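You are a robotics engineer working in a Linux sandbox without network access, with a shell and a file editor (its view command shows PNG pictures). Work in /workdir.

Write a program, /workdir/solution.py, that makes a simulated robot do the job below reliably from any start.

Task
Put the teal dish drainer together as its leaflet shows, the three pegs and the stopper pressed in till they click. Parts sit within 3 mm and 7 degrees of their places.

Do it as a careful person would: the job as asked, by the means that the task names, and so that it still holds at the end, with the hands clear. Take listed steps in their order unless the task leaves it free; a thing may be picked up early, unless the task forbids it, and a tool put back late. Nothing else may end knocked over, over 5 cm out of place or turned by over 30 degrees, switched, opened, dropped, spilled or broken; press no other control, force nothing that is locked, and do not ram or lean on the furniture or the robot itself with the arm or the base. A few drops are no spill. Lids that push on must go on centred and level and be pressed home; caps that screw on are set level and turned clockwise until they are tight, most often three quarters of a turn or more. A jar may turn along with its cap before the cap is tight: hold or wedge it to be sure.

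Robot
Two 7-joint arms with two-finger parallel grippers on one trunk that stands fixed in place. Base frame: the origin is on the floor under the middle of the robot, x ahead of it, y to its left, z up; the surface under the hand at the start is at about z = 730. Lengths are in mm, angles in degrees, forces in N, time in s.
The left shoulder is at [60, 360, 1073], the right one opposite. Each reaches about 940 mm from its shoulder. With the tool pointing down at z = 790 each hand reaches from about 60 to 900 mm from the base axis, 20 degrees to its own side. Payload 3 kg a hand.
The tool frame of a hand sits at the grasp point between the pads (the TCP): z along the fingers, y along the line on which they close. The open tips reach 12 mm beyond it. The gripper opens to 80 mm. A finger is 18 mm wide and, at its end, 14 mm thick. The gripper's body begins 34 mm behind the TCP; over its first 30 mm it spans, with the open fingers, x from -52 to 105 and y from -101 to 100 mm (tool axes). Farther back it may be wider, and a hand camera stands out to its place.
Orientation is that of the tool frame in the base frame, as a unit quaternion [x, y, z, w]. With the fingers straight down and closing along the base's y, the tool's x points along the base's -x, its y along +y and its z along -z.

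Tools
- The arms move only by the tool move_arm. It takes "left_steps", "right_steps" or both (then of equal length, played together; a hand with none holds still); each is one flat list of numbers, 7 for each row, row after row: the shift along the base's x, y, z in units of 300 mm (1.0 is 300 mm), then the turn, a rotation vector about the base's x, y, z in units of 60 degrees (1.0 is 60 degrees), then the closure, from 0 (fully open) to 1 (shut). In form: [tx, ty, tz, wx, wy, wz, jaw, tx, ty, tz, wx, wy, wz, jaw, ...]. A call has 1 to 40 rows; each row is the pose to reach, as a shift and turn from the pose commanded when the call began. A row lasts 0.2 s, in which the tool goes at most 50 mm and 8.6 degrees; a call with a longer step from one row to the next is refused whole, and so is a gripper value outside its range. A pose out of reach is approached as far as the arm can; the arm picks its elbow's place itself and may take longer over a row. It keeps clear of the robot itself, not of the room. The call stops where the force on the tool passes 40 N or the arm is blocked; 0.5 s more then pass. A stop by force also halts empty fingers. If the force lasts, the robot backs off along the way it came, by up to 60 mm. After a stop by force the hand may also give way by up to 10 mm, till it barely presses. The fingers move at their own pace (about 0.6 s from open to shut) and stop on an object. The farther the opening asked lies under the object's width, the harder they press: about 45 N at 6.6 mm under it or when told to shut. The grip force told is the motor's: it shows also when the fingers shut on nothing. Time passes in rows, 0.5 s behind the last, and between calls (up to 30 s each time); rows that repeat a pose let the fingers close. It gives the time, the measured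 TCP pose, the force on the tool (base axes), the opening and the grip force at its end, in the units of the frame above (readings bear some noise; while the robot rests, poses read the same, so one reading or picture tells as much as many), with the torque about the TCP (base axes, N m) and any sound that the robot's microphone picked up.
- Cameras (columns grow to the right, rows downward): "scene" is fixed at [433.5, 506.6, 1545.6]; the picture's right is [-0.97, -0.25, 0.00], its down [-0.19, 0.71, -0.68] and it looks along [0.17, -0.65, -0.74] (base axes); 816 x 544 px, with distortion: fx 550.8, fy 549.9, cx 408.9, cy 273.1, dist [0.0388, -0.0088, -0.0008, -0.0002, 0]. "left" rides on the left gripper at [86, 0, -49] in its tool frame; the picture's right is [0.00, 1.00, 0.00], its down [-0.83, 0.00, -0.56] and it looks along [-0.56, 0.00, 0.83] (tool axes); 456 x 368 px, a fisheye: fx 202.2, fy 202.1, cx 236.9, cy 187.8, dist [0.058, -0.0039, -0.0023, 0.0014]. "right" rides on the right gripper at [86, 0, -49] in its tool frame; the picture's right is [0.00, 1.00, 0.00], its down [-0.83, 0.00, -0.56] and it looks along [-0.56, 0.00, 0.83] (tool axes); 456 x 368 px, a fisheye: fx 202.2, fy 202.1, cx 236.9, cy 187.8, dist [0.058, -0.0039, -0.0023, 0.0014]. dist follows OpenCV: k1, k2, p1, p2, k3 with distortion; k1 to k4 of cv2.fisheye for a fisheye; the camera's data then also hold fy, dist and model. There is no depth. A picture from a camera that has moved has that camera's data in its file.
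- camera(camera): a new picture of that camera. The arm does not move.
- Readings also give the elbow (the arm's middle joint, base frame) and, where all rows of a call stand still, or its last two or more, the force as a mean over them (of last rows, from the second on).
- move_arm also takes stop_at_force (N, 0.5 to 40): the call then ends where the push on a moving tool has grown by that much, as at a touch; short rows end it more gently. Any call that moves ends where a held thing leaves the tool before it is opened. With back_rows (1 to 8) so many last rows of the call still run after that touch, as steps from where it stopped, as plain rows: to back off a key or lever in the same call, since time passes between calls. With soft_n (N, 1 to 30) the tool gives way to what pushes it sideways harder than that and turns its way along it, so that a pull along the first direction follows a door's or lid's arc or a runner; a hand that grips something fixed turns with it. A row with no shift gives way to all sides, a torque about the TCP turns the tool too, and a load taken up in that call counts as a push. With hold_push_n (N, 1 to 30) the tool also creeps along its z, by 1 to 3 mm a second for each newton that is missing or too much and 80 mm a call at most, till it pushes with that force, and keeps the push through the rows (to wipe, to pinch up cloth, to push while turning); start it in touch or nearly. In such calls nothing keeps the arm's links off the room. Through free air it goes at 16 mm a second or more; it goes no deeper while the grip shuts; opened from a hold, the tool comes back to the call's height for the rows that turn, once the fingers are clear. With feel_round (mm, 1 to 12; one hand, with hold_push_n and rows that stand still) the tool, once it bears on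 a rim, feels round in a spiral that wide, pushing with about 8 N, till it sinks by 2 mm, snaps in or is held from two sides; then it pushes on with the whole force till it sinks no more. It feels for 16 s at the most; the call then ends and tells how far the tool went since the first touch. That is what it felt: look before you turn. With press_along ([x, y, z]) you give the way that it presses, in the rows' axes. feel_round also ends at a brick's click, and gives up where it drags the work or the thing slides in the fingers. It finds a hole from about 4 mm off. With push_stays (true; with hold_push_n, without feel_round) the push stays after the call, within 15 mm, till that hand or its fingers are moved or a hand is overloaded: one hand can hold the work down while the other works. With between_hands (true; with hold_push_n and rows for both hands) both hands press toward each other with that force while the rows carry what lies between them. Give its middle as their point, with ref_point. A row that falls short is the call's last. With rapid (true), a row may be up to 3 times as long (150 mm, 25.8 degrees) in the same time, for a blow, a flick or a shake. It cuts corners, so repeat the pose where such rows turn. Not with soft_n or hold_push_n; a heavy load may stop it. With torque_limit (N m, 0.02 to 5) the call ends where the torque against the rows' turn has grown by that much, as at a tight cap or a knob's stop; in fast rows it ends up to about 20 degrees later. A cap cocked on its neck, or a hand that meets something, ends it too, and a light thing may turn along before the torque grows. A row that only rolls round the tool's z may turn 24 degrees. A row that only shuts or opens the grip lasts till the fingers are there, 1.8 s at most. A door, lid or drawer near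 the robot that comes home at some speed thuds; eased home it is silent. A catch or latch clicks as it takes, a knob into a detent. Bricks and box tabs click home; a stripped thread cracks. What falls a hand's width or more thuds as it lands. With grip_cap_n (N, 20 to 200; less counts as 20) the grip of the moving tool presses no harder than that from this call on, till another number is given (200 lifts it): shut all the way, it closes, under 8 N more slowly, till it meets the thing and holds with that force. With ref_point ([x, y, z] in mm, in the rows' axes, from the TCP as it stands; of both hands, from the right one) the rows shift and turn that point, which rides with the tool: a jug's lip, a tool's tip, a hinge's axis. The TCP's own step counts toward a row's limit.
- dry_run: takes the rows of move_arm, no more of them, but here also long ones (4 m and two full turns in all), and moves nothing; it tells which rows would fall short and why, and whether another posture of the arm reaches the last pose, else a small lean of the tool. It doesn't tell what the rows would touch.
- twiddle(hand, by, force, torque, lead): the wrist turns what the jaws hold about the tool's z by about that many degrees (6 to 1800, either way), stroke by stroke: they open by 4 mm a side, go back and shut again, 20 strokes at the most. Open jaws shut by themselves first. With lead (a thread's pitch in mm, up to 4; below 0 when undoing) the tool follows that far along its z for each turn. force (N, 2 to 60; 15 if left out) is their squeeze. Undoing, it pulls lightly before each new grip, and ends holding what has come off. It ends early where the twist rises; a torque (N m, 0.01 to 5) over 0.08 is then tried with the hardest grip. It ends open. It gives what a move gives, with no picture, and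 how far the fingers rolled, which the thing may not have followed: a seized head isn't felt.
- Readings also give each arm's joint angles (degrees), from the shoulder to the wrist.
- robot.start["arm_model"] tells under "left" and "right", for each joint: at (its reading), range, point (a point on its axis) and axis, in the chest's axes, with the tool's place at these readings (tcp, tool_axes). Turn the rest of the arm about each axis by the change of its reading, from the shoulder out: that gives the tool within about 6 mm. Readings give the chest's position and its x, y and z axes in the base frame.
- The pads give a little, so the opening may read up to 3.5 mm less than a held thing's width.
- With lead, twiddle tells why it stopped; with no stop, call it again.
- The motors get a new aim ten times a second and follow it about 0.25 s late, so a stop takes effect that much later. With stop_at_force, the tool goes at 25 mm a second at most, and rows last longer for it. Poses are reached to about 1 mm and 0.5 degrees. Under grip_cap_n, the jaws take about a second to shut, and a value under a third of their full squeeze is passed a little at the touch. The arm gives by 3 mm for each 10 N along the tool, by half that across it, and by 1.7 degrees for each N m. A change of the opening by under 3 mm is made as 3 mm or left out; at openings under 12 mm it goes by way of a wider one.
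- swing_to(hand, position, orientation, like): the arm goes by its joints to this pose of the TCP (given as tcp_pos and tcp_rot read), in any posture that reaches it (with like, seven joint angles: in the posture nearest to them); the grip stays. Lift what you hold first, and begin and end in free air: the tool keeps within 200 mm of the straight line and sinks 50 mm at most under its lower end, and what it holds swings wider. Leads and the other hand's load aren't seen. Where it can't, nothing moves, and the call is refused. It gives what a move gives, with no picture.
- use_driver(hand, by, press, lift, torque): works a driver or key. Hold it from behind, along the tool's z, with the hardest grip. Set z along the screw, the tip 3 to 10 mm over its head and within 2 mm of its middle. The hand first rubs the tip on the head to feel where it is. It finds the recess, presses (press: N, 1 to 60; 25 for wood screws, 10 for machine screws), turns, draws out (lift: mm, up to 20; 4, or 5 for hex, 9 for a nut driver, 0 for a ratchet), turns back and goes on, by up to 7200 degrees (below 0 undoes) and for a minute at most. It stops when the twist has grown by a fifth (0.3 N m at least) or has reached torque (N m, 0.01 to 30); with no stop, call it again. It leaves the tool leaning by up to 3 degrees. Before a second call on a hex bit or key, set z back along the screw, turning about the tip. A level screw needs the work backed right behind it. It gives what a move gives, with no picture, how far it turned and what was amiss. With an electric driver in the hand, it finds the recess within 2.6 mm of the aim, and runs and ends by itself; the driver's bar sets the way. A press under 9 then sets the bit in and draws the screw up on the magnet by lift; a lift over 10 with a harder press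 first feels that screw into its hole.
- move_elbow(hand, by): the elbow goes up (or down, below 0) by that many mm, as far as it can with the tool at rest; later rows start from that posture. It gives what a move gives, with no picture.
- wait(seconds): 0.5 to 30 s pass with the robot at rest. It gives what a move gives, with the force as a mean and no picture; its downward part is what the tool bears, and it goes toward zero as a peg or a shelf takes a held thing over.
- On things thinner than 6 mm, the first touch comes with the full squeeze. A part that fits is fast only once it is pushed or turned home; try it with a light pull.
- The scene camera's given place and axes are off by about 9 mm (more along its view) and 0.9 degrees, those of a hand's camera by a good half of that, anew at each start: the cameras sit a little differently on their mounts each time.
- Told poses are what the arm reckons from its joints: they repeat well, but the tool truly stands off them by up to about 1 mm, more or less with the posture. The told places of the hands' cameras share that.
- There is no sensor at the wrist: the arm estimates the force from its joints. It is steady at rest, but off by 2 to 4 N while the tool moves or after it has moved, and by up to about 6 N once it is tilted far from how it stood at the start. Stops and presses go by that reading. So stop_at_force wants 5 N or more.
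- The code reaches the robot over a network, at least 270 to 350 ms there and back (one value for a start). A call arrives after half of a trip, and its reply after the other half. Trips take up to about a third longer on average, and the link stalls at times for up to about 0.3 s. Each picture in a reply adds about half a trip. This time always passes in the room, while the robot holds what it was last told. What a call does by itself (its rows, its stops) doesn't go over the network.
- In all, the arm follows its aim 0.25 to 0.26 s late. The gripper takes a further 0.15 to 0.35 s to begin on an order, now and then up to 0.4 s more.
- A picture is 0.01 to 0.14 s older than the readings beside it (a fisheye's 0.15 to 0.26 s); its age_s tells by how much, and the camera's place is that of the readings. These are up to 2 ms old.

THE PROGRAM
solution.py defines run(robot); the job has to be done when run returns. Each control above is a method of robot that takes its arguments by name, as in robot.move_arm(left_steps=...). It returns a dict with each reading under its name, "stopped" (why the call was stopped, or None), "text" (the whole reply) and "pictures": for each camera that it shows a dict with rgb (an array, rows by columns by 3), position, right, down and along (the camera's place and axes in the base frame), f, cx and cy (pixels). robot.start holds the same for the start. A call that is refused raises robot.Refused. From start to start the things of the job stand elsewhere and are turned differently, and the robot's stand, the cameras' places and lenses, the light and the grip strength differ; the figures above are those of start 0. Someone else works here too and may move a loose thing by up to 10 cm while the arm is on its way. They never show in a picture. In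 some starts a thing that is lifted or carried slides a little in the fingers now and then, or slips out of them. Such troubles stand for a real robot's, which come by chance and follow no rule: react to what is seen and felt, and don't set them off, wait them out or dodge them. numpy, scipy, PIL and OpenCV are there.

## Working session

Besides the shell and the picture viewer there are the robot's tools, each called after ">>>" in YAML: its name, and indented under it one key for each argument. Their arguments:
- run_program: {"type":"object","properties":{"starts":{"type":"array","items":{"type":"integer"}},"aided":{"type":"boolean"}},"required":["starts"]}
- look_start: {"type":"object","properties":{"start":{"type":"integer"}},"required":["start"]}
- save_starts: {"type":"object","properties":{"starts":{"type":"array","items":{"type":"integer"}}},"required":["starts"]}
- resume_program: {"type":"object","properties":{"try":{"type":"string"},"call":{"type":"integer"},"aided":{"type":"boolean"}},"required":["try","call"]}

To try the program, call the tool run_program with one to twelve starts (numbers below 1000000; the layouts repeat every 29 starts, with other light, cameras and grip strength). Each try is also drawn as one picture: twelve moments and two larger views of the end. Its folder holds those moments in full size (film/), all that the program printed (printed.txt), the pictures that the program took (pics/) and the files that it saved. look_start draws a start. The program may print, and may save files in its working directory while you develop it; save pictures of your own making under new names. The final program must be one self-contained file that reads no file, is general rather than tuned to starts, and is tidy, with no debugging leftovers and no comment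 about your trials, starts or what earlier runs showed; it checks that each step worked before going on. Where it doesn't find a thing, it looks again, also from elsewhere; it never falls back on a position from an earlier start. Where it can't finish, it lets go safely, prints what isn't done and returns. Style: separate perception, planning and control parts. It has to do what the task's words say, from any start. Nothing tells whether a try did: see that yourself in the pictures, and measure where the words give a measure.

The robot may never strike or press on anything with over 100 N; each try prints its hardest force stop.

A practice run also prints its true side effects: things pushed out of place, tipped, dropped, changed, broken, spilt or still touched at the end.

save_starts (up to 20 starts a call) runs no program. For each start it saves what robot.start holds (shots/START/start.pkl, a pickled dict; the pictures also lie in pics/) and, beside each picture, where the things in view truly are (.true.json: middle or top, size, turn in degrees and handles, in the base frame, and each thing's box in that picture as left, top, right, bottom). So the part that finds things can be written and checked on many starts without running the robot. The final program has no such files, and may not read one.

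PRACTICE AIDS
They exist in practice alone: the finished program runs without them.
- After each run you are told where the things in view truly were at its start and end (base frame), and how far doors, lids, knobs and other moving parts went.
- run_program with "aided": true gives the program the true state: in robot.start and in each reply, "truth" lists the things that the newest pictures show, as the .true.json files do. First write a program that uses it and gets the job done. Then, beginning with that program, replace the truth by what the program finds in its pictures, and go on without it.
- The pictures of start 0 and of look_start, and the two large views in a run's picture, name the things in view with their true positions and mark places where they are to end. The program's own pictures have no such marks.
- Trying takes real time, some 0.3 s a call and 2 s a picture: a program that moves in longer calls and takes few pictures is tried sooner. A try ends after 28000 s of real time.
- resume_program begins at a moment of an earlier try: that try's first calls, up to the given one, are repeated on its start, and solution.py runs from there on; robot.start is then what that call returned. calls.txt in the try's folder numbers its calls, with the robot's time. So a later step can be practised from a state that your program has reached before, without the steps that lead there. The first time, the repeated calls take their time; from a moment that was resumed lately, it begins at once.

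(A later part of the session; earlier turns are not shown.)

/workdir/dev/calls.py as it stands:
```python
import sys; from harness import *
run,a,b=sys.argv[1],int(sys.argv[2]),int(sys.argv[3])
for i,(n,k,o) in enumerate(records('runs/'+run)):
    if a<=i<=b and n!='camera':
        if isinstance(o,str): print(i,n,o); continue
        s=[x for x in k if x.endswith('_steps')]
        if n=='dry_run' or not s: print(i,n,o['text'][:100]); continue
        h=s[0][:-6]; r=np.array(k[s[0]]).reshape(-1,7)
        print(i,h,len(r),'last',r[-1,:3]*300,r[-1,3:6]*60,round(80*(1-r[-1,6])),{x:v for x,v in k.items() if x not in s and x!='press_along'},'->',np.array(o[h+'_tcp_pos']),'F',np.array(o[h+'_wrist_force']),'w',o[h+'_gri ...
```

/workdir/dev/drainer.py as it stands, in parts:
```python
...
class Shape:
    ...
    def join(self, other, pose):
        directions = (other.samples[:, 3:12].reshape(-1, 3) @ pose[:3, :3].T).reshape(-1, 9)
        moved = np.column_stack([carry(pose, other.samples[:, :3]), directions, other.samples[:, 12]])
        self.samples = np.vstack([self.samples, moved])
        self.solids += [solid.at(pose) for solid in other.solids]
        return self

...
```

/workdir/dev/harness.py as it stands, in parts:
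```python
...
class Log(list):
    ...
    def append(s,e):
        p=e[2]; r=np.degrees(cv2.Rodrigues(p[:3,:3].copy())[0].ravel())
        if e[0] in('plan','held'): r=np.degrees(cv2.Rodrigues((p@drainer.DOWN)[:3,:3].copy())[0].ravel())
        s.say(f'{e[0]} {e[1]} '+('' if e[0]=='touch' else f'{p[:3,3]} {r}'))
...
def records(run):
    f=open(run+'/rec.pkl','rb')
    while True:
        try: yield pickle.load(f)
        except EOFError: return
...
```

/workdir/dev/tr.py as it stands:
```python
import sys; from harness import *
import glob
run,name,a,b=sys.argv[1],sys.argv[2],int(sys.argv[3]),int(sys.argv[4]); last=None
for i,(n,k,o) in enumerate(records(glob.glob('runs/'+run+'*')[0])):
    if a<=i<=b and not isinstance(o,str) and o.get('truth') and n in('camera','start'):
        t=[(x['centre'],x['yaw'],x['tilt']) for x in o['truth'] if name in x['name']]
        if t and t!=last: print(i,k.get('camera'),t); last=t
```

>>> run_program:
  starts: [130,151,148,127,137,136,126,128,141]
  aided: true

```text
start 130: the program ran to its end; ended at 751 s after 294 calls; force stops 0; side effects: none; picture: runs/019_start130/film.png
truly, at the start (base frame, mm): drainer base middle [607.0, 25.0, 740.0], turned -178.0 degrees; bamboo rail middle [878.0, 237.0, 739.0], turned -87.0 degrees; bamboo rail middle [884.0, -58.0, 739.0], turned -77.0 degrees; plate divider middle [662.0, 288.0, 778.0], turned -120.0 degrees; plate divider middle [697.0, 268.0, 778.0], turned -120.0 degrees; plate divider middle [731.0, 248.0, 778.0], turned -120.0 degrees; plate divider middle [766.0, 228.0, 778.0], turned -120.0 degrees; plate divider middle [801.0, 208.0, 778.0], turned -120.0 degrees; cutlery cup middle [666.0, -178.0, 772.0], turned 131.0 degrees; cup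 partition middle [715.0, -361.0, 786.0], turned -99.0 degrees; brush pot middle [788.0, -350.0, 760.0], turned 79.0 degrees; glass peg middle [808.0, -95.0, 783.0], turned -95.0 degrees; glass peg middle [803.0, -140.0, 783.0], turned -95.0 degrees; glass peg middle [799.0, -185.0, 783.0], turned -95.0 degrees; drain stopper middle [452.0, -150.0, 739.0], turned 21.0 degrees; divider block middle [731.0, 248.0, 741.0], turned -120.0 degrees
truly, at the end (base frame, mm): drainer base middle [607.0, 25.0, 740.0], turned -178.0 degrees; bamboo rail middle [661.0, -45.0, 746.0], turned 2.0 degrees; bamboo rail middle [884.0, -58.0, 739.0], turned -77.0 degrees; plate divider middle [662.0, 288.0, 778.0], turned -120.0 degrees; plate divider middle [697.0, 268.0, 778.0], turned -120.0 degrees; plate divider middle [731.0, 248.0, 778.0], turned -120.0 degrees; plate divider middle [766.0, 228.0, 778.0], turned -120.0 degrees; plate divider middle [801.0, 208.0, 778.0], turned -120.0 degrees; cutlery cup middle [666.0, -178.0, 772.0], turned 131.0 degrees; cup partition middle [715.0, -361.0, 786.0], turned -99.0 degrees; brush pot middle [788.0, -350.0, 760.0], turned 79.0 degrees; glass peg middle [808.0, -95.0, 783.0], turned -95.0 degrees; glass peg middle [803.0, -140.0, 783.0], turned -95.0 degrees; glass peg middle [799.0, -185.0, 783.0], turned -95.0 degrees; drain stopper middle [492.0, 95.0, 746.0], turned 24.0 degrees; valve cover middle [620.0, -505.0, 749.0], turned -90.0 degrees
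89 230s Trouble: the fingertips did not land on the rail
172 435s Trouble: no hand can get at the rail
213 525s Trouble: no hand can get at the rail
254 636s Trouble: no hand can get at the rail

start 151: the program ran to its end; ended at 576 s after 231 calls; force stops 0; side effects: none; picture: runs/019_start151/film.png
truly, at the start (base frame, mm): drainer base middle [597.0, -158.0, 740.0], turned -98.0 degrees; bamboo rail middle [841.0, -85.0, 739.0], turned -96.0 degrees; bamboo rail middle [902.0, -119.0, 739.0], turned -89.0 degrees; plate divider middle [541.0, 148.0, 778.0], turned -61.0 degrees; plate divider middle [575.0, 168.0, 778.0], turned -61.0 degrees; plate divider middle [610.0, 187.0, 778.0], turned -61.0 degrees; plate divider middle [645.0, 207.0, 778.0], turned -61.0 degrees; plate divider middle [680.0, 227.0, 778.0], turned -61.0 degrees; cutlery cup middle [588.0, -371.0, 772.0], turned 95.0 degrees; cup partition middle [849.0, -301.0, 786.0], turned -88.0 degrees; brush pot middle [724.0, -445.0, 760.0], turned -78.0 degrees; glass peg middle [776.0, -190.0, 783.0], turned -86.0 degrees; glass peg middle [779.0, -235.0, 783.0], turned -86.0 degrees; glass peg middle [783.0, -280.0, 783.0], turned -86.0 degrees; drain stopper middle [882.0, -376.0, 739.0], turned 2.0 degrees; divider block middle [610.0, 187.0, 741.0], turned -61.0 degrees
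truly, at the end (base frame, mm): drainer base middle [597.0, -158.0, 740.0], turned -98.0 degrees; bamboo rail middle [677.0, -118.0, 746.0], turned -98.0 degrees; bamboo rail middle [902.0, -119.0, 739.0], turned -89.0 degrees; plate divider middle [541.0, 148.0, 778.0], turned -61.0 degrees; plate divider middle [575.0, 168.0, 778.0], turned -61.0 degrees; plate divider middle [610.0, 187.0, 778.0], turned -61.0 degrees; plate divider middle [645.0, 207.0, 778.0], turned -61.0 degrees; plate divider middle [680.0, 227.0, 778.0], turned -61.0 degrees; cutlery cup middle [588.0, -371.0, 772.0], turned 95.0 degrees; cup partition middle [849.0, -301.0, 786.0], turned -88.0 degrees; brush pot middle [724.0, -445.0, 760.0], turned -78.0 degrees; glass peg middle [776.0, -190.0, 783.0], turned -86.0 degrees; glass peg middle [779.0, -235.0, 783.0], turned -86.0 degrees; glass peg middle [783.0, -280.0, 783.0], turned -86.0 degrees; drain stopper middle [508.0, -258.0, 746.0], turned -36.0 degrees; valve cover middle [620.0, -555.0, 749.0], turned -90.0 degrees
110 266s Trouble: no hand can get at the rail
152 358s Trouble: no hand can get at the rail
193 467s Trouble: no hand can get at the rail

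start 148: the program ran to its end; ended at 610 s after 236 calls; force stops 0; side effects: none; picture: runs/019_start148/film.png
truly, at the start (base frame, mm): drainer base middle [501.0, -27.0, 740.0], turned -180.0 degrees; bamboo rail middle [797.0, 47.0, 739.0], turned -72.0 degrees; bamboo rail middle [911.0, 241.0, 739.0], turned 79.0 degrees; plate divider middle [620.0, 279.0, 778.0], turned -106.0 degrees; plate divider middle [659.0, 268.0, 778.0], turned -106.0 degrees; plate divider middle [697.0, 257.0, 778.0], turned -106.0 degrees; plate divider middle [736.0, 246.0, 778.0], turned -106.0 degrees; plate divider middle [774.0, 235.0, 778.0], turned -106.0 degrees; cutlery cup middle [657.0, -243.0, 772.0], turned -77.0 degrees; cup partition middle [839.0, -312.0, 786.0], turned -93.0 degrees; brush pot middle [841.0, -402.0, 760.0], turned 69.0 degrees; glass peg middle [762.0, -114.0, 783.0], turned -83.0 degrees; glass peg middle [767.0, -159.0, 783.0], turned -83.0 degrees; glass peg middle [773.0, -204.0, 783.0], turned -83.0 degrees; drain stopper middle [737.0, -288.0, 739.0], turned -138.0 degrees; valve cover middle [620.0, -505.0, 749.0], turned -90.0 degrees
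truly, at the end (base frame, mm): drainer base middle [501.0, -27.0, 740.0], turned -180.0 degrees; bamboo rail middle [554.0, -98.0, 746.0], turned 1.0 degrees; bamboo rail middle [911.0, 241.0, 739.0], turned 79.0 degrees; plate divider middle [620.0, 279.0, 778.0], turned -106.0 degrees; plate divider middle [659.0, 268.0, 778.0], turned -106.0 degrees; plate divider middle [697.0, 257.0, 778.0], turned -106.0 degrees; plate divider middle [736.0, 246.0, 778.0], turned -106.0 degrees; plate divider middle [774.0, 235.0, 778.0], turned -106.0 degrees; cutlery cup middle [657.0, -243.0, 772.0], turned -77.0 degrees; cup partition middle [839.0, -312.0, 786.0], turned -93.0 degrees; brush pot middle [841.0, -402.0, 760.0], turned 69.0 degrees; glass peg middle [762.0, -114.0, 783.0], turned -83.0 degrees; glass peg middle [767.0, -159.0, 783.0], turned -83.0 degrees; glass peg middle [773.0, -204.0, 783.0], turned -83.0 degrees; drain stopper middle [388.0, 47.0, 746.0], turned -90.0 degrees; valve cover middle [620.0, -505.0, 749.0], turned -90.0 degrees
99 254s Trouble: the fingertips did not land on the rail
148 386s Trouble: the fingertips did not land on the rail
195 518s Trouble: the fingertips did not land on the rail

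start 127: the program ran to its end; ended at 548 s after 228 calls; force stops 0; side effects: none; picture: runs/019_start127/film.png
truly, at the start (base frame, mm): drainer base middle [640.0, -30.0, 740.0], turned -90.0 degrees; bamboo rail middle [424.0, 51.0, 739.0], turned -105.0 degrees; bamboo rail middle [789.0, -12.0, 739.0], turned 83.0 degrees; plate divider middle [606.0, 216.0, 778.0], turned -93.0 degrees; plate divider middle [646.0, 214.0, 778.0], turned -93.0 degrees; plate divider middle [686.0, 212.0, 778.0], turned -93.0 degrees; plate divider middle [726.0, 210.0, 778.0], turned -93.0 degrees; plate divider middle [766.0, 208.0, 778.0], turned -93.0 degrees; cutlery cup middle [604.0, -264.0, 772.0], turned -74.0 degrees; cup partition middle [760.0, -331.0, 786.0], turned -99.0 degrees; brush pot middle [465.0, -225.0, 760.0], turned -111.0 degrees; glass peg middle [798.0, -145.0, 783.0], turned -89.0 degrees; glass peg middle [799.0, -190.0, 783.0], turned -89.0 degrees; glass peg middle [800.0, -235.0, 783.0], turned -89.0 degrees; drain stopper middle [698.0, -284.0, 739.0], turned 63.0 degrees; slotted block middle [760.0, -331.0, 743.0], turned -99.0 degrees
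truly, at the end (base frame, mm): drainer base middle [640.0, -30.0, 740.0], turned -90.0 degrees; bamboo rail middle [712.0, 23.0, 746.0], turned -90.0 degrees; bamboo rail middle [789.0, -12.0, 739.0], turned 83.0 degrees; plate divider middle [606.0, 216.0, 778.0], turned -93.0 degrees; plate divider middle [646.0, 214.0, 778.0], turned -93.0 degrees; plate divider middle [686.0, 212.0, 778.0], turned -93.0 degrees; plate divider middle [726.0, 210.0, 778.0], turned -93.0 degrees; plate divider middle [766.0, 208.0, 778.0], turned -93.0 degrees; cutlery cup middle [604.0, -264.0, 772.0], turned -74.0 degrees; cup partition middle [760.0, -331.0, 786.0], turned -99.0 degrees; brush pot middle [465.0, -225.0, 760.0], turned -111.0 degrees; glass peg middle [798.0, -145.0, 783.0], turned -89.0 degrees; glass peg middle [799.0, -190.0, 783.0], turned -89.0 degrees; glass peg middle [800.0, -235.0, 783.0], turned -89.0 degrees; drain stopper middle [566.0, -142.0, 746.0], turned 93.0 degrees; valve cover middle [570.0, -505.0, 749.0], turned -90.0 degrees
99 234s Trouble: no hand can get at the rail
143 324s Trouble: no hand can get at the rail
186 437s Trouble: no hand can get at the rail

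start 137: the program ran to its end; ended at 993 s after 461 calls; force stops 0; side effects: none; picture: runs/019_start137/film.png
truly, at the start (base frame, mm): drainer base middle [585.0, 13.0, 740.0], turned 1.0 degrees; bamboo rail middle [896.0, 338.0, 739.0], turned -89.0 degrees; bamboo rail middle [847.0, 73.0, 739.0], turned -58.0 degrees; plate divider middle [632.0, 271.0, 778.0], turned -76.0 degrees; plate divider middle [671.0, 280.0, 778.0], turned -76.0 degrees; plate divider middle [710.0, 290.0, 778.0], turned -76.0 degrees; plate divider middle [748.0, 299.0, 778.0], turned -76.0 degrees; plate divider middle [787.0, 309.0, 778.0], turned -76.0 degrees; cutlery cup middle [562.0, -217.0, 772.0], turned -119.0 degrees; cup partition middle [694.0, -220.0, 786.0], turned -54.0 degrees; brush pot middle [885.0, -291.0, 760.0], turned 125.0 degrees; glass peg middle [786.0, -80.0, 783.0], turned -78.0 degrees; glass peg middle [795.0, -124.0, 783.0], turned -78.0 degrees; glass peg middle [805.0, -168.0, 783.0], turned -78.0 degrees; drain stopper middle [702.0, -317.0, 739.0], turned -143.0 degrees; divider block middle [710.0, 290.0, 741.0], turned -76.0 degrees
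truly, at the end (base frame, mm): drainer base middle [585.0, 13.0, 740.0], turned 1.0 degrees; bamboo rail middle [533.0, 4.0, 746.0], turned 1.0 degrees; bamboo rail middle [532.0, 84.0, 746.0], turned 1.0 degrees; plate divider middle [588.0, 44.0, 781.0], turned -89.0 degrees; plate divider middle [561.0, 44.0, 781.0], turned -89.0 degrees; plate divider middle [533.0, 44.0, 781.0], turned -89.0 degrees; plate divider middle [505.0, 43.0, 781.0], turned -89.0 degrees; plate divider middle [477.0, 42.0, 781.0], turned -89.0 degrees; cutlery cup middle [685.0, 73.0, 779.0], turned -179.0 degrees; cup partition middle [686.0, 73.0, 791.0], turned 1.0 degrees; brush pot middle [686.0, -4.0, 767.0], turned 125.0 degrees; glass peg middle [618.0, -53.0, 785.0], turned -74.0 degrees; glass peg middle [546.0, -54.0, 785.0], turned -74.0 degrees; glass peg middle [474.0, -55.0, 785.0], turned -74.0 degrees; drain stopper middle [699.0, -59.0, 746.0], turned -141.0 degrees; valve cover middle [620.0, -455.0, 749.0], turned -90.0 degrees
/dev/drainer.py", line 1476, in survey
    if not world.locate(thing, chart) and not world.riders(thing):
           ~~~~~~~~~~~~^^^^^^^^^^^^^^
  File "/workdir/dev/drainer.py", line 868, in locate
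    guesses = chart.guesses(shape, cues, (0, 360 if len(riders) > 1 else kind.period), 5)
  File "/workdir/dev/drainer.py", line 758, in guesses
    best, best_yaw = np.full(spectra[0].shape, -9.0), np.zeros(spectra[0].shape)
                             ~~~~~~~^^^
IndexError: list index out of range

start 136: the program ran to its end; ended at 1262 s after 624 calls; force stops 0; side effects: none; picture: runs/019_start136/film.png
truly, at the start (base frame, mm): drainer base middle [655.0, 4.0, 740.0], turned -90.0 degrees; bamboo rail middle [798.0, 58.0, 739.0], turned -90.0 degrees; bamboo rail middle [836.0, 74.0, 739.0], turned -89.0 degrees; plate divider middle [684.0, 263.0, 778.0], turned -85.0 degrees; plate divider middle [723.0, 267.0, 778.0], turned -85.0 degrees; plate divider middle [763.0, 270.0, 778.0], turned -85.0 degrees; plate divider middle [803.0, 274.0, 778.0], turned -85.0 degrees; plate divider middle [843.0, 277.0, 778.0], turned -85.0 degrees; cutlery cup middle [470.0, 3.0, 772.0], turned 97.0 degrees; cup partition middle [680.0, -223.0, 786.0], turned -96.0 degrees; brush pot middle [470.0, -100.0, 760.0], turned 145.0 degrees; glass peg middle [843.0, -88.0, 783.0], turned -101.0 degrees; glass peg middle [834.0, -132.0, 783.0], turned -101.0 degrees; glass peg middle [825.0, -176.0, 783.0], turned -101.0 degrees; drain stopper middle [549.0, -188.0, 739.0], turned 152.0 degrees; tube seal middle [495.0, 795.0, 747.0], turned -90.0 degrees
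truly, at the end (base frame, mm): drainer base middle [655.0, 4.0, 740.0], turned -90.0 degrees; bamboo rail middle [726.0, 56.0, 746.0], turned -90.0 degrees; bamboo rail middle [646.0, 56.0, 746.0], turned -90.0 degrees; plate divider middle [686.0, 28.0, 781.0], turned 0.0 degrees; plate divider middle [686.0, 56.0, 781.0], turned 1.0 degrees; plate divider middle [686.0, 84.0, 781.0], turned 0.0 degrees; plate divider middle [686.0, 112.0, 781.0], turned 0.0 degrees; plate divider middle [687.0, 0.0, 781.0], turned 0.0 degrees; cutlery cup middle [714.0, -95.0, 779.0], turned 90.0 degrees; cup partition middle [715.0, -96.0, 791.0], turned -90.0 degrees; brush pot middle [638.0, -96.0, 767.0], turned 146.0 degrees; glass peg middle [589.0, -28.0, 785.0], turned -105.0 degrees; glass peg middle [588.0, 44.0, 785.0], turned -105.0 degrees; glass peg middle [588.0, 116.0, 785.0], turned -105.0 degrees; drain stopper middle [581.0, -108.0, 746.0], turned 152.0 degrees; valve cover middle [570.0, -455.0, 749.0], turned -90.0 degrees
458 937s Trouble: the partition does not go in
/dev/drainer.py", line 1476, in survey
    if not world.locate(thing, chart) and not world.riders(thing):
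           ~~~~~~~~~~~~^^^^^^^^^^^^^^
  File "/workdir/dev/drainer.py", line 868, in locate
    guesses = chart.guesses(shape, cues, (0, 360 if len(riders) > 1 else kind.period), 5)
  File "/workdir/dev/drainer.py", line 758, in guesses
    best, best_yaw = np.full(spectra[0].shape, -9.0), np.zeros(spectra[0].shape)
                             ~~~~~~~^^^
IndexError: list index out of range

start 126: the program ran to its end; ended at 1617 s after 753 calls; force stops 0; side effects: none; picture: runs/019_start126/film.png
truly, at the start (base frame, mm): drainer base middle [592.0, -16.0, 740.0], turned -162.0 degrees; bamboo rail middle [878.0, 244.0, 739.0], turned 48.0 degrees; bamboo rail middle [825.0, 27.0, 739.0], turned -70.0 degrees; plate divider middle [593.0, 216.0, 778.0], turned -69.0 degrees; plate divider middle [630.0, 231.0, 778.0], turned -69.0 degrees; plate divider middle [668.0, 245.0, 778.0], turned -69.0 degrees; plate divider middle [705.0, 259.0, 778.0], turned -69.0 degrees; plate divider middle [742.0, 274.0, 778.0], turned -69.0 degrees; cutlery cup middle [488.0, -328.0, 772.0], turned 58.0 degrees; cup partition middle [786.0, -327.0, 786.0], turned -95.0 degrees; brush pot middle [679.0, -245.0, 760.0], turned 157.0 degrees; glass peg middle [816.0, -142.0, 783.0], turned -88.0 degrees; glass peg middle [818.0, -187.0, 783.0], turned -88.0 degrees; glass peg middle [819.0, -232.0, 783.0], turned -88.0 degrees; drain stopper middle [688.0, -310.0, 739.0], turned 142.0 degrees; tube seal middle [495.0, 745.0, 747.0], turned -90.0 degrees
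truly, at the end (base frame, mm): drainer base middle [592.0, -15.0, 740.0], turned -162.0 degrees; bamboo rail middle [638.0, 8.0, 746.0], turned 18.0 degrees; bamboo rail middle [664.0, -67.0, 746.0], turned 18.0 degrees; plate divider middle [598.0, -48.0, 781.0], turned -72.0 degrees; plate divider middle [625.0, -39.0, 781.0], turned -71.0 degrees; plate divider middle [651.0, -30.0, 781.0], turned -71.0 degrees; plate divider middle [678.0, -21.0, 781.0], turned -72.0 degrees; plate divider middle [705.0, -12.0, 781.0], turned -71.0 degrees; cutlery cup middle [516.0, -102.0, 779.0], turned 18.0 degrees; cup partition middle [517.0, -101.0, 791.0], turned -162.0 degrees; brush pot middle [491.0, -30.0, 767.0], turned 161.0 degrees; glass peg middle [541.0, 37.0, 785.0], turned -87.0 degrees; glass peg middle [609.0, 60.0, 785.0], turned -87.0 degrees; glass peg middle [677.0, 83.0, 785.0], turned -87.0 degrees; drain stopper middle [462.0, 20.0, 746.0], turned 145.0 degrees; valve cover middle [570.0, -505.0, 749.0], turned -90.0 degrees
75 197s Trouble: the fingertips did not land on the rail
509 1108s Trouble: the partition does not go in
634 1340s Trouble: the partition does not go in
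/dev/drainer.py", line 1476, in survey
    if not world.locate(thing, chart) and not world.riders(thing):
           ~~~~~~~~~~~~^^^^^^^^^^^^^^
  File "/workdir/dev/drainer.py", line 868, in locate
    guesses = chart.guesses(shape, cues, (0, 360 if len(riders) > 1 else kind.period), 5)
  File "/workdir/dev/drainer.py", line 758, in guesses
    best, best_yaw = np.full(spectra[0].shape, -9.0), np.zeros(spectra[0].shape)
                             ~~~~~~~^^^
IndexError: list index out of range

start 128: the program ran to its end; ended at 1326 s after 623 calls; force stops 1, the hardest at 40 N; side effects: none; picture: runs/019_start128/film.png
truly, at the start (base frame, mm): drainer base middle [616.0, 29.0, 740.0], turned 175.0 degrees; bamboo rail middle [678.0, -257.0, 739.0], turned 85.0 degrees; bamboo rail middle [826.0, 121.0, 739.0], turned -83.0 degrees; plate divider middle [571.0, 221.0, 778.0], turned -73.0 degrees; plate divider middle [609.0, 233.0, 778.0], turned -73.0 degrees; plate divider middle [647.0, 245.0, 778.0], turned -73.0 degrees; plate divider middle [685.0, 257.0, 778.0], turned -73.0 degrees; plate divider middle [723.0, 269.0, 778.0], turned -73.0 degrees; cutlery cup middle [489.0, -326.0, 772.0], turned -72.0 degrees; cup partition middle [753.0, -309.0, 786.0], turned -73.0 degrees; brush pot middle [401.0, -175.0, 760.0], turned -11.0 degrees; glass peg middle [821.0, -110.0, 783.0], turned -81.0 degrees; glass peg middle [828.0, -154.0, 783.0], turned -81.0 degrees; glass peg middle [835.0, -199.0, 783.0], turned -81.0 degrees; drain stopper middle [866.0, -298.0, 739.0], turned 1.0 degrees; divider block middle [647.0, 245.0, 741.0], turned -73.0 degrees
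truly, at the end (base frame, mm): drainer base middle [617.0, 28.0, 740.0], turned 175.0 degrees; bamboo rail middle [664.0, -47.0, 746.0], turned -4.0 degrees; bamboo rail middle [670.0, 32.0, 746.0], turned -4.0 degrees; plate divider middle [723.0, -12.0, 781.0], turned -94.0 degrees; plate divider middle [667.0, -8.0, 781.0], turned -94.0 degrees; plate divider middle [695.0, -10.0, 781.0], turned -94.0 degrees; plate divider middle [639.0, -6.0, 781.0], turned -94.0 degrees; plate divider middle [611.0, -4.0, 781.0], turned -94.0 degrees; cutlery cup middle [513.0, -21.0, 779.0], turned -3.0 degrees; cup partition middle [514.0, -21.0, 791.0], turned -3.0 degrees; brush pot middle [519.0, 55.0, 767.0], turned -16.0 degrees; glass peg middle [591.0, 97.0, 785.0], turned -79.0 degrees; glass peg middle [662.0, 91.0, 785.0], turned -80.0 degrees; glass peg middle [734.0, 85.0, 785.0], turned -95.0 degrees; drain stopper middle [511.0, 111.0, 747.0], turned 34.0 degrees; valve cover middle [570.0, -505.0, 749.0], turned -90.0 degrees
154 302s Trouble: the stopper does not go in
/dev/drainer.py", line 1476, in survey
    if not world.locate(thing, chart) and not world.riders(thing):
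           ~~~~~~~~~~~~^^^^^^^^^^^^^^
  File "/workdir/dev/drainer.py", line 868, in locate
    guesses = chart.guesses(shape, cues, (0, 360 if len(riders) > 1 else kind.period), 5)
  File "/workdir/dev/drainer.py", line 758, in guesses
    best, best_yaw = np.full(spectra[0].shape, -9.0), np.zeros(spectra[0].shape)
                             ~~~~~~~^^^
IndexError: list index out of range

start 141: the program ran to its end; ended at 1277 s after 610 calls; force stops 0; side effects: none; picture: runs/019_start141/film.png
truly, at the start (base frame, mm): drainer base middle [581.0, 27.0, 740.0], turned 172.0 degrees; bamboo rail middle [780.0, 50.0, 739.0], turned -92.0 degrees; bamboo rail middle [834.0, 132.0, 739.0], turned 97.0 degrees; plate divider middle [574.0, 257.0, 778.0], turned -88.0 degrees; plate divider middle [614.0, 258.0, 778.0], turned -88.0 degrees; plate divider middle [654.0, 260.0, 778.0], turned -88.0 degrees; plate divider middle [693.0, 262.0, 778.0], turned -88.0 degrees; plate divider middle [733.0, 263.0, 778.0], turned -88.0 degrees; cutlery cup middle [495.0, -221.0, 772.0], turned 20.0 degrees; cup partition middle [776.0, -338.0, 786.0], turned -121.0 degrees; brush pot middle [621.0, -263.0, 760.0], turned -141.0 degrees; glass peg middle [705.0, -151.0, 783.0], turned -67.0 degrees; glass peg middle [723.0, -193.0, 783.0], turned -67.0 degrees; glass peg middle [740.0, -234.0, 783.0], turned -67.0 degrees; drain stopper middle [876.0, -275.0, 739.0], turned -91.0 degrees; divider block middle [654.0, 260.0, 741.0], turned -88.0 degrees
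truly, at the end (base frame, mm): drainer base middle [582.0, 28.0, 740.0], turned 172.0 degrees; bamboo rail middle [623.0, -51.0, 746.0], turned -8.0 degrees; bamboo rail middle [635.0, 28.0, 746.0], turned 172.0 degrees; plate divider middle [574.0, -4.0, 781.0], turned -98.0 degrees; plate divider middle [601.0, -8.0, 781.0], turned -98.0 degrees; plate divider middle [629.0, -12.0, 781.0], turned -98.0 degrees; plate divider middle [657.0, -16.0, 782.0], turned -98.0 degrees; plate divider middle [685.0, -20.0, 781.0], turned -98.0 degrees; cutlery cup middle [474.0, -14.0, 779.0], turned -8.0 degrees; cup partition middle [473.0, -14.0, 791.0], turned 172.0 degrees; brush pot middle [485.0, 61.0, 767.0], turned -134.0 degrees; glass peg middle [702.0, 76.0, 785.0], turned -68.0 degrees; glass peg middle [560.0, 98.0, 785.0], turned -68.0 degrees; glass peg middle [631.0, 87.0, 785.0], turned -69.0 degrees; drain stopper middle [482.0, 117.0, 746.0], turned -25.0 degrees; valve cover middle [570.0, -505.0, 749.0], turned -90.0 degrees
488 1003s Trouble: the partition does not go in
/dev/drainer.py", line 1476, in survey
    if not world.locate(thing, chart) and not world.riders(thing):
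           ~~~~~~~~~~~~^^^^^^^^^^^^^^
  File "/workdir/dev/drainer.py", line 868, in locate
    guesses = chart.guesses(shape, cues, (0, 360 if len(riders) > 1 else kind.period), 5)
  File "/workdir/dev/drainer.py", line 758, in guesses
    best, best_yaw = np.full(spectra[0].shape, -9.0), np.zeros(spectra[0].shape)
                             ~~~~~~~^^^
IndexError: list index out of range
```

```bash
cd /workdir && python3 dev/summ.py 019 | cut -c1-1700
```

```text
019_start126  |45 sto r3.0 t1.4 p1.1 placed 0.59 [ 0.6 -0.3 1.6] [ 0.5 -0.1 -0. ] |71 DRA r3.2 @73 rail 0.71 [ 0.8 -2.1 0. ] @75 PRINT Trouble: the fingertips did not land on the rail |120 DRA r3.2 |131 rai l4.5 t-0.7 p-0.7 |156 DRA l4.7 |167 rai l4.0 t-0.6 p-0.6 |191 div l2.8 t-0.4 p-0.6 |216 div l3.4 t-0.7 p-0.8 |240 div l4.1 t-0.1 p-0.2 |265 div l3.4 t-0.4 p-0.6 |289 div l3.0 t-0.2 p-0.2 |314 peg r3.0 t1.8 p1.7 |339 peg r3.4 t2.1 p1.9 placed 0.8 [-0.2 -0.3 2.4] [-0.2 0.1 -0. ] |364 peg r3.9 t2.3 p1.9 |391 bru r2.5 t-0.3 p-0.4 |414 cut r2.9 t0.2 p0.1 placed 0.72 [-1.7 -1.7 0. ] [-1.4 2.3 0.1] |439 par r3.0 t77.0 t76.7 t77.0 t77.0 t77.1 t75.7 t76.7 t77.1 t76.3 t77.0 @509 PRINT Trouble: the partition does not go in @513 slotted block 0.44 [-1.7 -0.1 -0. ] t-0.0 p-0.1 |564 par r3.1 t76.7 t76.7 t76.5 t76.5 t76.5 t76.3 t76.3 t75.1 t77.1 t75.5 @634 PRINT Trouble: the partition does not go in t-0.5 p-0.2 |689 par r3.0 @691 slotted block 0.54 [0.3 0. 0. ] t0.7 p0.7 @753 Traceback (most recent call last): @753 cpu 138 mem 433 

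019_start127  |49 sto r5.8 t1.4 p1.3 placed 0.54 [-0.2 0.2 0.8] [-0.6 0.4 -0. ] |75 rai l3.8 t-0.4 p-0.4 @99 PRINT Trouble: no hand can get at the rail @143 PRINT Trouble: no hand can get at the rail @186 PRINT Trouble: no hand can get at the rail @228 cpu 116 mem 379 

019_start128  |45 sto r5.3 t2.1 p1.6 @70 base 0.53 [-0.1 0. -0. ] SLID@70(0.3,0.67 [-0.4  0.3 -2.1] [-0.2  1.4  0.1]) t3.6 p3.3 t2.4 p2.2 t2.3 p2.2 t2.6 p2.5 t2.6 p2.4 t6.2 SLID@128(0.5,0.59 [0.3 0.1 1.2] [-0.1  2.3  0. ]) t5.2 @132 STOP stopped in row 7 (right hand): the force on the tool passed its limit at 40 N (the re p2.3 weak0.52 t2.5 p2.3 @150 base 0.5 [-0.1 0.1 -0. ] t7.1 @154 PRINT Trouble: the stopper does not go in SLID@159(0.56,0.68 [-1.2  0.3  2. ] [-0.2 -1.3  0.1]) t0.4 p0.3 |211 sto r5.3 t2.4 p2.2 @232 heard pop placed 0.58 [-0.4 -0.3 1.4] [ 0.8 -0.5 0. ] |238 rai r5.1 t-0.0 p-0.1 |263 DRA l2.3 |275 rai l3.0 t0.1 p0.1 |300 div l3.0 t-0.2 p-0.2 |328 div l3.5 t-0.1 p-0.1 |354 div l3.5 t-0.2 p-0.2 |380 div l3.1 t-0.1 p-0.1 |406 div l3.9 t-0.6 p-0.7 |430 peg r4.6 t2.1 p2.0 placed 0.76 [ 0.2 -0.5 2.2] [ 0.5 0.9 -0. ] |455 peg r4.3 t1.8 p1.7 |482 peg r3.8 t2.2 p2.1 placed 0.77 [ 0.2 -1. 3.2] [ 1.4 0.4 -0. ] |507 bru r2.5 t0.0 p-0.2 |530 cut r2.9 SLID@544(0.18,0.8 [ 8.3  0.4 21.5] [-0.4 -1.7 -0.4]) t0.2 p-0.1 |556 par r3.1 t1.1 p0.6 @623 Traceback (most recent call last): @623 cpu 87 mem 403 

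019_start130  |47 sto r3.0 t0.8 p0.7 |72 DRA l6.0 @82 rail 0.79 [1.4 2.1 0. ] |85 DRA l2.7 @89 PRINT Trouble: the fingertips did not land on the rail |134 DRA l2.7 |145 rai l6.9 t-0.2 p-0.2 @172 PRINT Trouble: no hand can get at the rail @213 PRINT Trouble: no hand can get at the rail @254 PRINT Trouble: no hand can get at the rail @294 cpu 158 mem 347 

019_start136  |45 sto r3.0 t1.9 p1.7 |78 rai l10.6 t0.3 p0.2 |102 DRA l2.5 |115 rai l4.3 t-0.2 p-0.2 |139 div l3.4 t-0.2 p-0.7 |163 div l4.7 t-0.4 p-0.4 |187 div l4.7 t-0.6 p-0.8 placed 0.79 [-0.7 0.6 -2.2] [ 0.5 -0.4 -0.1] |212 div l3.5 t-0.6 p-0.6 |236 div l5.0 t-0.9 p-0.9 |261 peg r3.9 t1.8 p1.6 placed 0.81 [-0.1 -0.1 2.9] [ 1.4 1.2 -0. ] |287 peg r4.1 t1.7 p1.7 placed 0.82 [ 0.3 -0.2 3.1] [1.6 1.2 0. ] |312 peg r4.5 t2.3 p2.1 |338 bru r2.5 t-0.2 p-0.4 |364 cut r2.5 t-0.3 p-0.3 |388 par r2.6 t75.2 t75.3 t76.8 t75.1 t76.6 t76.4 t76.7 t76.9 t74.7 t76.4 @458 PRINT Trouble: the partition does not go in t-0.1 p-0.2 |515 par r2.7 t75.2 t76.7 t76.8 t76.8 t76.7 t76.9 t76.8 t1.0 p0.7 @624 Traceback (most recent call last): @624 cpu 85 mem 403 

019_start137  |45 sto r3.0 t1.3 p1.2 placed 0.59 [ 0.4 -0.6 0.7] [ 0.2 0.7 -0. ] |70 rai l7.7 t-0.1 p-0.2 |97 DRA l5.1 |111 rai l3.3 t0.4 p0.3 |136 div l2.9 t-0.3 p-0.3 |162 div l3.4 t-0.5 p-0.6 |186 div l3.4 t-0.4 p-0.4 |210 div l3.4 t-0.6 p-0.6 |235 div l3.1 t-0.7 p-0.8 |259 peg r3.0 t1.8 p2.0 placed 0.79 [ 0.7 -0.5 4.5] [ 0.2 0.6 -0. ] |284 peg r3.1 t2.0 p1.9 placed 0.72 [ 0.6 1.3 -2.3] [0.2 0.2 0. ] |311 peg r3.4 t1.3 p1.2 placed 0.75 [ 1.2 1.1 -2.9] [-1.5 0.3 -0. ] |337 bru r5.3 t-0.4 p-0.5 |362 cut r2.9 @366 cutlery cup 0.53 [ 1. 1.8 -0. ] t-0.4 p-0.6 |391 par r3.0 t76.5 t0.6 p0.2 @461 Traceback (most recent call last): @461 cpu 59 mem 408 

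019_start141  |43 sto r5.4 t2.0 p1.8 placed 0.58 [-0.1 -0.1 0.6] [-0.3 0.1 -0. ] |70 rai l5.8 t0.3 p0.2 |95 DRA l2.5 |107 rai l3.2 t0.4 p0.4 |131 div l2.9 t-0.3 p-0.4 |158 div l4.2 t-0.0 p-0.0 |184 div l3.4 t-0.8 p-0.9 |210 div l4.2 t-0.2 p-0.4 |236 div l3.0 t-0.2 p-0.1 |262 peg r3.4 t2.2 p2.0 |290 peg r2.5 t1.8 p1.3 placed 0.74 [ 1.7 0.7 -2. ] [-0.6 0.5 -0. ] |316 peg r2.5 t2.4 p2.1 |343 bru r2.5 t-0.0 p-0.1 |368 cut r2.6 @370 cutlery cup 0.52 [ 0.3 1.7 -0. ] t8.3 t8.4 t8.1 t8.0 t0.3 p-0.0 |417 par r3.0 t76.6 t76.5 t76.9 t76.3 t76.4 t75.2 t76.3 t76.5 t76.8 t77.4 @488 PRINT Trouble: the partition does not go in @493 slotted block 0.54 [ 0.4 -0.2 0. ] t-0.2 p-0.3 |543 par r3.0 t0.7 p0.6 @610 Traceback (most recent call last): @610 cpu 78 mem 393 

019_start148  |41 sto r3.8 t1.4 p1.4 |69 rai l6.3 t-0.1 p-0.2 |93 DRA l7.1 @99 PRINT Trouble: the fingertips did not land on the rail |142 DRA l7.1 @148 PRINT Trouble: the fingertips did not land on the rail |190 DRA l7.1 @195 PRINT Trouble: the fingertips did not land on the rail @236 cpu 107 mem 371 

019_start151  |41 sto r8.6 t5.3 p1.9 |69 DRA r4.1 |83 rai r5.1 t0.1 p0.1 @110 PRINT Trouble: no hand can get at the rail @152 PRINT Trouble: no hand can get at the rail @193 PRINT Trouble: no hand can get at the rail @231 cpu 110 mem 341 
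```

```bash
cd /workdir && grep -n "plan\|heard" runs/019_start128/dbg.txt | head -6 | cut -c1-150; ./py dev/calls.py 019_start128 58 90 | cut -c1-200; echo; ./py dev/calls.py 019_start128 224 235 | cut -c1-200; ./py dev/tr.py 019_start128 stopper 0 240 | cut -c1-100 | tail -22
```

```text
12:  45    88s plan ('stopper', 'right', (5.3)) [ 0.  0. 21.] [  7.9 -19.   44.5]
77: 211   422s plan ('stopper', 'right', (5.3)) [ 0.  0. 21.] [  7.9 -19.   44.5]
84: 231   487s heard snap
85: 232   490s heard pop
88: 238   503s plan ('rail', 'right', (5.1)) [20.  0. 15.] [0. 0. 0.]
97: 263   553s plan ('DRAG', 'left', (2.3), 56.0, array([786., 162.])) [ 0.  -5.8 31.8] [-11.  -11.  -89.5]
60 right 3 last [ 0.1  0.6 -6.3] [-0.1 -0.3 -0.5] 0 {} -> [511.6 113.3 770.2] F [-0.1  0.8 -0.4] w 22.6  
61 right 2 last [-0.1 -1.  -4.4] [-0.3  0.2  0.1] 0 {} -> [511.4 112.1 765.6] F [ 0.9  0.9 -1.5] w 22.6  
62 right 8 last [  0.1   0.2 -10.8] [ 0.3 -0.1  0.1] 0 {'stop_at_force': 6} -> [511.5 112.5 758.9] F [ 0.7 -1.1 -0.2] w 22.6  stopped in row 6 (right hand): the force on the tool changed
63 right 8 last [0. 0. 0.] [0. 0. 0.] 0 {'hold_push_n': 10} -> [512.2 112.9 758.4] F [-1.4 -1.1 10.4] w 22.6  
64 right 8 last [0. 0. 0.] [0. 0. 0.] 0 {'hold_push_n': 20} -> [512.3 113.1 758.4] F [-4.  -3.5 18.9] w 22.6  
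65 right 8 last [0. 0. 0.] [0. 0. 0.] 0 {'hold_push_n': 30} -> [512.4 113.1 758.3] F [-7.2 -6.7 30.6] w 22.6  
66 right 8 last [0. 0. 0.] [0. 0. 0.] 0 {'hold_push_n': 30} -> [512.4 113.2 758.3] F [-7.2 -6.7 30.7] w 22.6  
67 right 4 last [ 0.  0. 17.] [0. 0. 0.] 0 {} -> [511.5 112.5 759.5] F [ 0.5 -0.1  0.7] w 22.6  
68 right 4 last [ 0.9  0.7 15.8] [ 0.4 -0.2  0.2] 0 {} -> [512.2 112.5 774.7] F [ 0.3  0.4 -3.6] w 22.6  
71 right 2 last [-0.3  0.2 -5.9] [ 0.7 -0.2 -0.1] 0 {} -> [512.  112.7 769.7] F [-0.7 -0.3 -2.6] w 22.6  
72 right 2 last [-0.1  0.  -5.4] [ 0.3 -0.3 -0.1] 0 {} -> [512.2 112.8 764.7] F [-1.4  0.5 -0.4] w 22.6  
73 right 9 last [ -0.3  -0.1 -11.4] [ 0.   0.2 -0. ] 0 {'stop_at_force': 6} -> [511.9 112.9 758.9] F [-0.3 -0.8 -0.6] w 22.6  stopped in row 7 (right hand): the force on the tool changed
74 right 8 last [0. 0. 0.] [0. 0. 0.] 0 {'hold_push_n': 10} -> [512.1 113.  758.6] F [-3.4 -4.1 10.6] w 22.9  
75 right 4 last [ 0.   0.  15.2] [0. 0. 0.] 0 {} -> [512.1 112.8 767.7] F [ 0.6 -0.9 -2. ] w 22.6  
76 right 2 last [0.  0.2 6.1] [-0.1 -0.1  0.1] 0 {} -> [511.9 112.8 773.7] F [0.  0.7 0.2] w 22.6  
79 right 2 last [ 0.2  1.1 -4. ] [-0.1  0.  -0. ] 0 {} -> [512.  114.4 770.5] F [-0.9  1.1 -0.3] w 22.6  
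80 right 2 last [ 0.1 -0.5 -5.3] [0.  0.1 0.1] 0 {} -> [512.2 114.4 765. ] F [ 1.   0.4 -1.1] w 22.6  
81 right 8 last [ -0.1  -0.5 -10.8] [0.  0.1 0.1] 0 {'stop_at_force': 6} -> [512.  112.9 758.6] F [-0.1  0.6 -0.7] w 22.6  stopped in row 7 (right hand): the force on the tool changed
82 right 8 last [0. 0. 0.] [0. 0. 0.] 0 {'hold_push_n': 10} -> [512.2 113.  758.4] F [-3.4 -2.1 10.9] w 22.9  
83 right 8 last [0. 0. 0.] [0. 0. 0.] 0 {'hold_push_n': 20} -> [512.3 113.  758.4] F [-6.4 -5.  21. ] w 22.9  
84 right 8 last [0. 0. 0.] [0. 0. 0.] 0 {'hold_push_n': 30} -> [512.4 113.1 758.3] F [-8.9 -7.2 29.2] w 22.6  
85 right 8 last [0. 0. 0.] [0. 0. 0.] 0 {'hold_push_n': 30} -> [512.5 113.3 758.3] F [-8.9 -7.3 29.1] w 22.6  
86 right 4 last [ 0.   0.  16.4] [0. 0. 0.] 0 {} -> [512.3 113.1 759.3] F [ 0.3  0.8 -2.2] w 22.6  
87 right 4 last [ 0.2  0.2 15.4] [ 0.2 -0.3  0. ] 0 {} -> [512.4 113.2 774.8] F [-1.2 -0.6 -2.6] w 22.9  
90 right 2 last [-0.8 -1.  -5. ] [ 0.3 -0.1  0.1] 0 {} -> [511.4 112.7 770.1] F [ 0.8  0.9 -1.9] w 22.6  

226 right 3 last [ 0.1  0.5 -6. ] [-0.1 -0.2 -0.4] 0 {} -> [512.1 111.9 770.8] F [-0.4 -0.5 -1.8] w 22.6  
227 right 2 last [-0.4 -0.3 -4.9] [-0.1 -0.3  0. ] 0 {} -> [511.4 111.5 765.8] F [-0.1 -0.2 -2.3] w 22.6  
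228 right 8 last [  0.3   0.1 -10.9] [-0.1 -0.3  0. ] 0 {'stop_at_force': 6} -> [512.1 112.3 759.3] F [ 0.3 -0.3 -0.6] w 22.6  stopped in row 6 (right hand): the force on the tool changed
229 right 8 last [0. 0. 0.] [0. 0. 0.] 0 {'hold_push_n': 10} -> [512.1 112.5 759.1] F [-0.8 -1.5  8.6] w 22.6  
230 right 8 last [0. 0. 0.] [0. 0. 0.] 0 {'hold_push_n': 20} -> [512.2 112.6 758.9] F [-4.7 -3.1 20.5] w 22.6  
231 right 8 last [0. 0. 0.] [0. 0. 0.] 0 {'hold_push_n': 30} -> [512.3 112.2 758.3] F [-6.2 -8.  30.3] w 22.6 snap 
232 right 5 last [0. 0. 0.] [0. 0. 0.] 28 {} -> [512.8 112.3 758.1] F [-0.3 -0.1 -1. ] w 27.6 pop 
233 right 8 last [ 0.   0.  61.4] [0. 0. 0.] 28 {} -> [511.6 111.7 804.4] F [ 0.1 -0.4 -2.6] w 27.6  
234 right 3 last [ 1.2  0.6 15.1] [ 0.6 -0.3 -0.1] 28 {} -> [512.3 112.5 819.7] F [-0.7 -0.1 -2. ] w 27.6  
0 None [([866.0, -298.0, 739.0], 1.0, 0)]
58 right [([510.0, 111.0, 765.0], 27.0, 1)]
69 right [([511.0, 112.0, 764.0], 27.0, 0)]
77 right [([511.0, 112.0, 762.0], 27.0, 1)]
88 right [([512.0, 112.0, 763.0], 27.0, 0)]
99 right [([512.0, 113.0, 764.0], 27.0, 0)]
110 right [([511.0, 113.0, 764.0], 26.0, 0)]
121 right [([512.0, 113.0, 764.0], 27.0, 0)]
122 left [([512.0, 113.0, 763.0], 27.0, 0)]
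127 right [([511.0, 115.0, 763.0], 27.0, 1)]
138 right [([512.0, 112.0, 764.0], 27.0, 1)]
149 right [([512.0, 111.0, 764.0], 33.0, 0)]
159 right [([867.0, -297.0, 750.0], 8.0, 1)]
169 left [([865.0, -300.0, 739.0], 8.0, 0)]
224 right [([511.0, 110.0, 765.0], 34.0, 0)]
235 right [([511.0, 111.0, 747.0], 34.0, 0)]
```

```bash
cd /workdir && cat > /tmp/t21.py <<'E'
from harness import *
from drainer import *
for d in sorted(glob.glob('runs/01[79]_*')):
    out=[]; 
    for i,(n,k,o) in enumerate(records(d)):
        if n=='move_arm' and not isinstance(o,str) and k.get('hold_push_n',0)>=20:
            h=[x for x in k if x.endswith('_steps')][0][:-6]
            if o[h+'_grip_width']<20: 
                if o.get('heard'): out.append(f"peg{k['hold_push_n']}")
                continue
            R=Rotation.from_quat(o[h+'_tcp_rot']).as_matrix(); F=np.array(o[h+'_wrist_force'])
            if len(out)<4: out.append(f"{k['hold_push_n']}:{F.round().astype(int)}z{o[h+'_tcp_pos'][2]}{'*' if o.get('heard') else ''}"); lean=np.degrees(R[:2,2]).round()
        if not isinstance(o,str) and o.get('heard') and 'snap' not in o['heard']: out.append(o['heard'])
    print(d[5:],lean,' '.join(out))
E
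./py /tmp/t21.py
```

```text
017_start101 [-0. -1.] 20:[ 2  1 18]z758.9 30:[ 0 -2 30]z755.3 30:[ 1 -1 30]z755.3
017_start104 [-4.  2.] 20:[-8 -2 18]z756.9* peg20 peg20 peg20
017_start106 [0. 0.] 20:[-3 -1 21]z757.2 30:[-8 -3 30]z754.9* peg20 peg20 peg20
017_start116 [1. 0.] 20:[-5 -3 20]z757.2* peg20
017_start117 [1. 0.] 
017_start118 [ 0. -0.] 20:[-9  0 20]z757.0* peg20 peg20 peg20
017_start119 [ 0. -0.] 20:[ 0 -3 18]z757.6 30:[-3 -7 28]z756.1*
017_start122 [ 0. -0.] 
017_start123 [ 0. -0.] 20:[-6 -1 19]z758.3 30:[-11  -3  29]z756.9* peg20 peg20 peg20
019_start126 [0. 0.] 20:[-2 -4 19]z759.0 30:[-5 -7 28]z757.9* peg20 peg20 peg20
019_start127 [ 0. -0.] 20:[-5 -5 19]z758.6 30:[-9 -6 29]z755.3*
019_start128 [ 7. 20.] 20:[-4 -4 19]z758.4 30:[-7 -7 31]z758.3 30:[-7 -7 31]z758.3 20:[-6 -5 21]z758.4 pop peg20 peg20 peg20
019_start130 [0. 0.] 20:[-4 -6 21]z757.6 30:[ -9 -11  31]z756.7*
019_start136 [-0.  0.] 20:[-6 -2 19]z758.4 30:[-11  -3  30]z757.3* peg20 peg20 peg20
019_start137 [ 1. -0.] 20:[-5 -5 21]z758.8 30:[-9 -6 29]z756.4* peg20 peg20 peg20
019_start141 [ 8. 18.] 20:[-4 -4 20]z759.7 30:[-5 -8 29]z757.6* peg20 peg20 peg20
019_start148 [0. 0.] 20:[-2 -6 21]z757.5 30:[-4 -8 30]z755.2*
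019_start151 [19.  2.] 20:[-5  0 20]z757.8*
```

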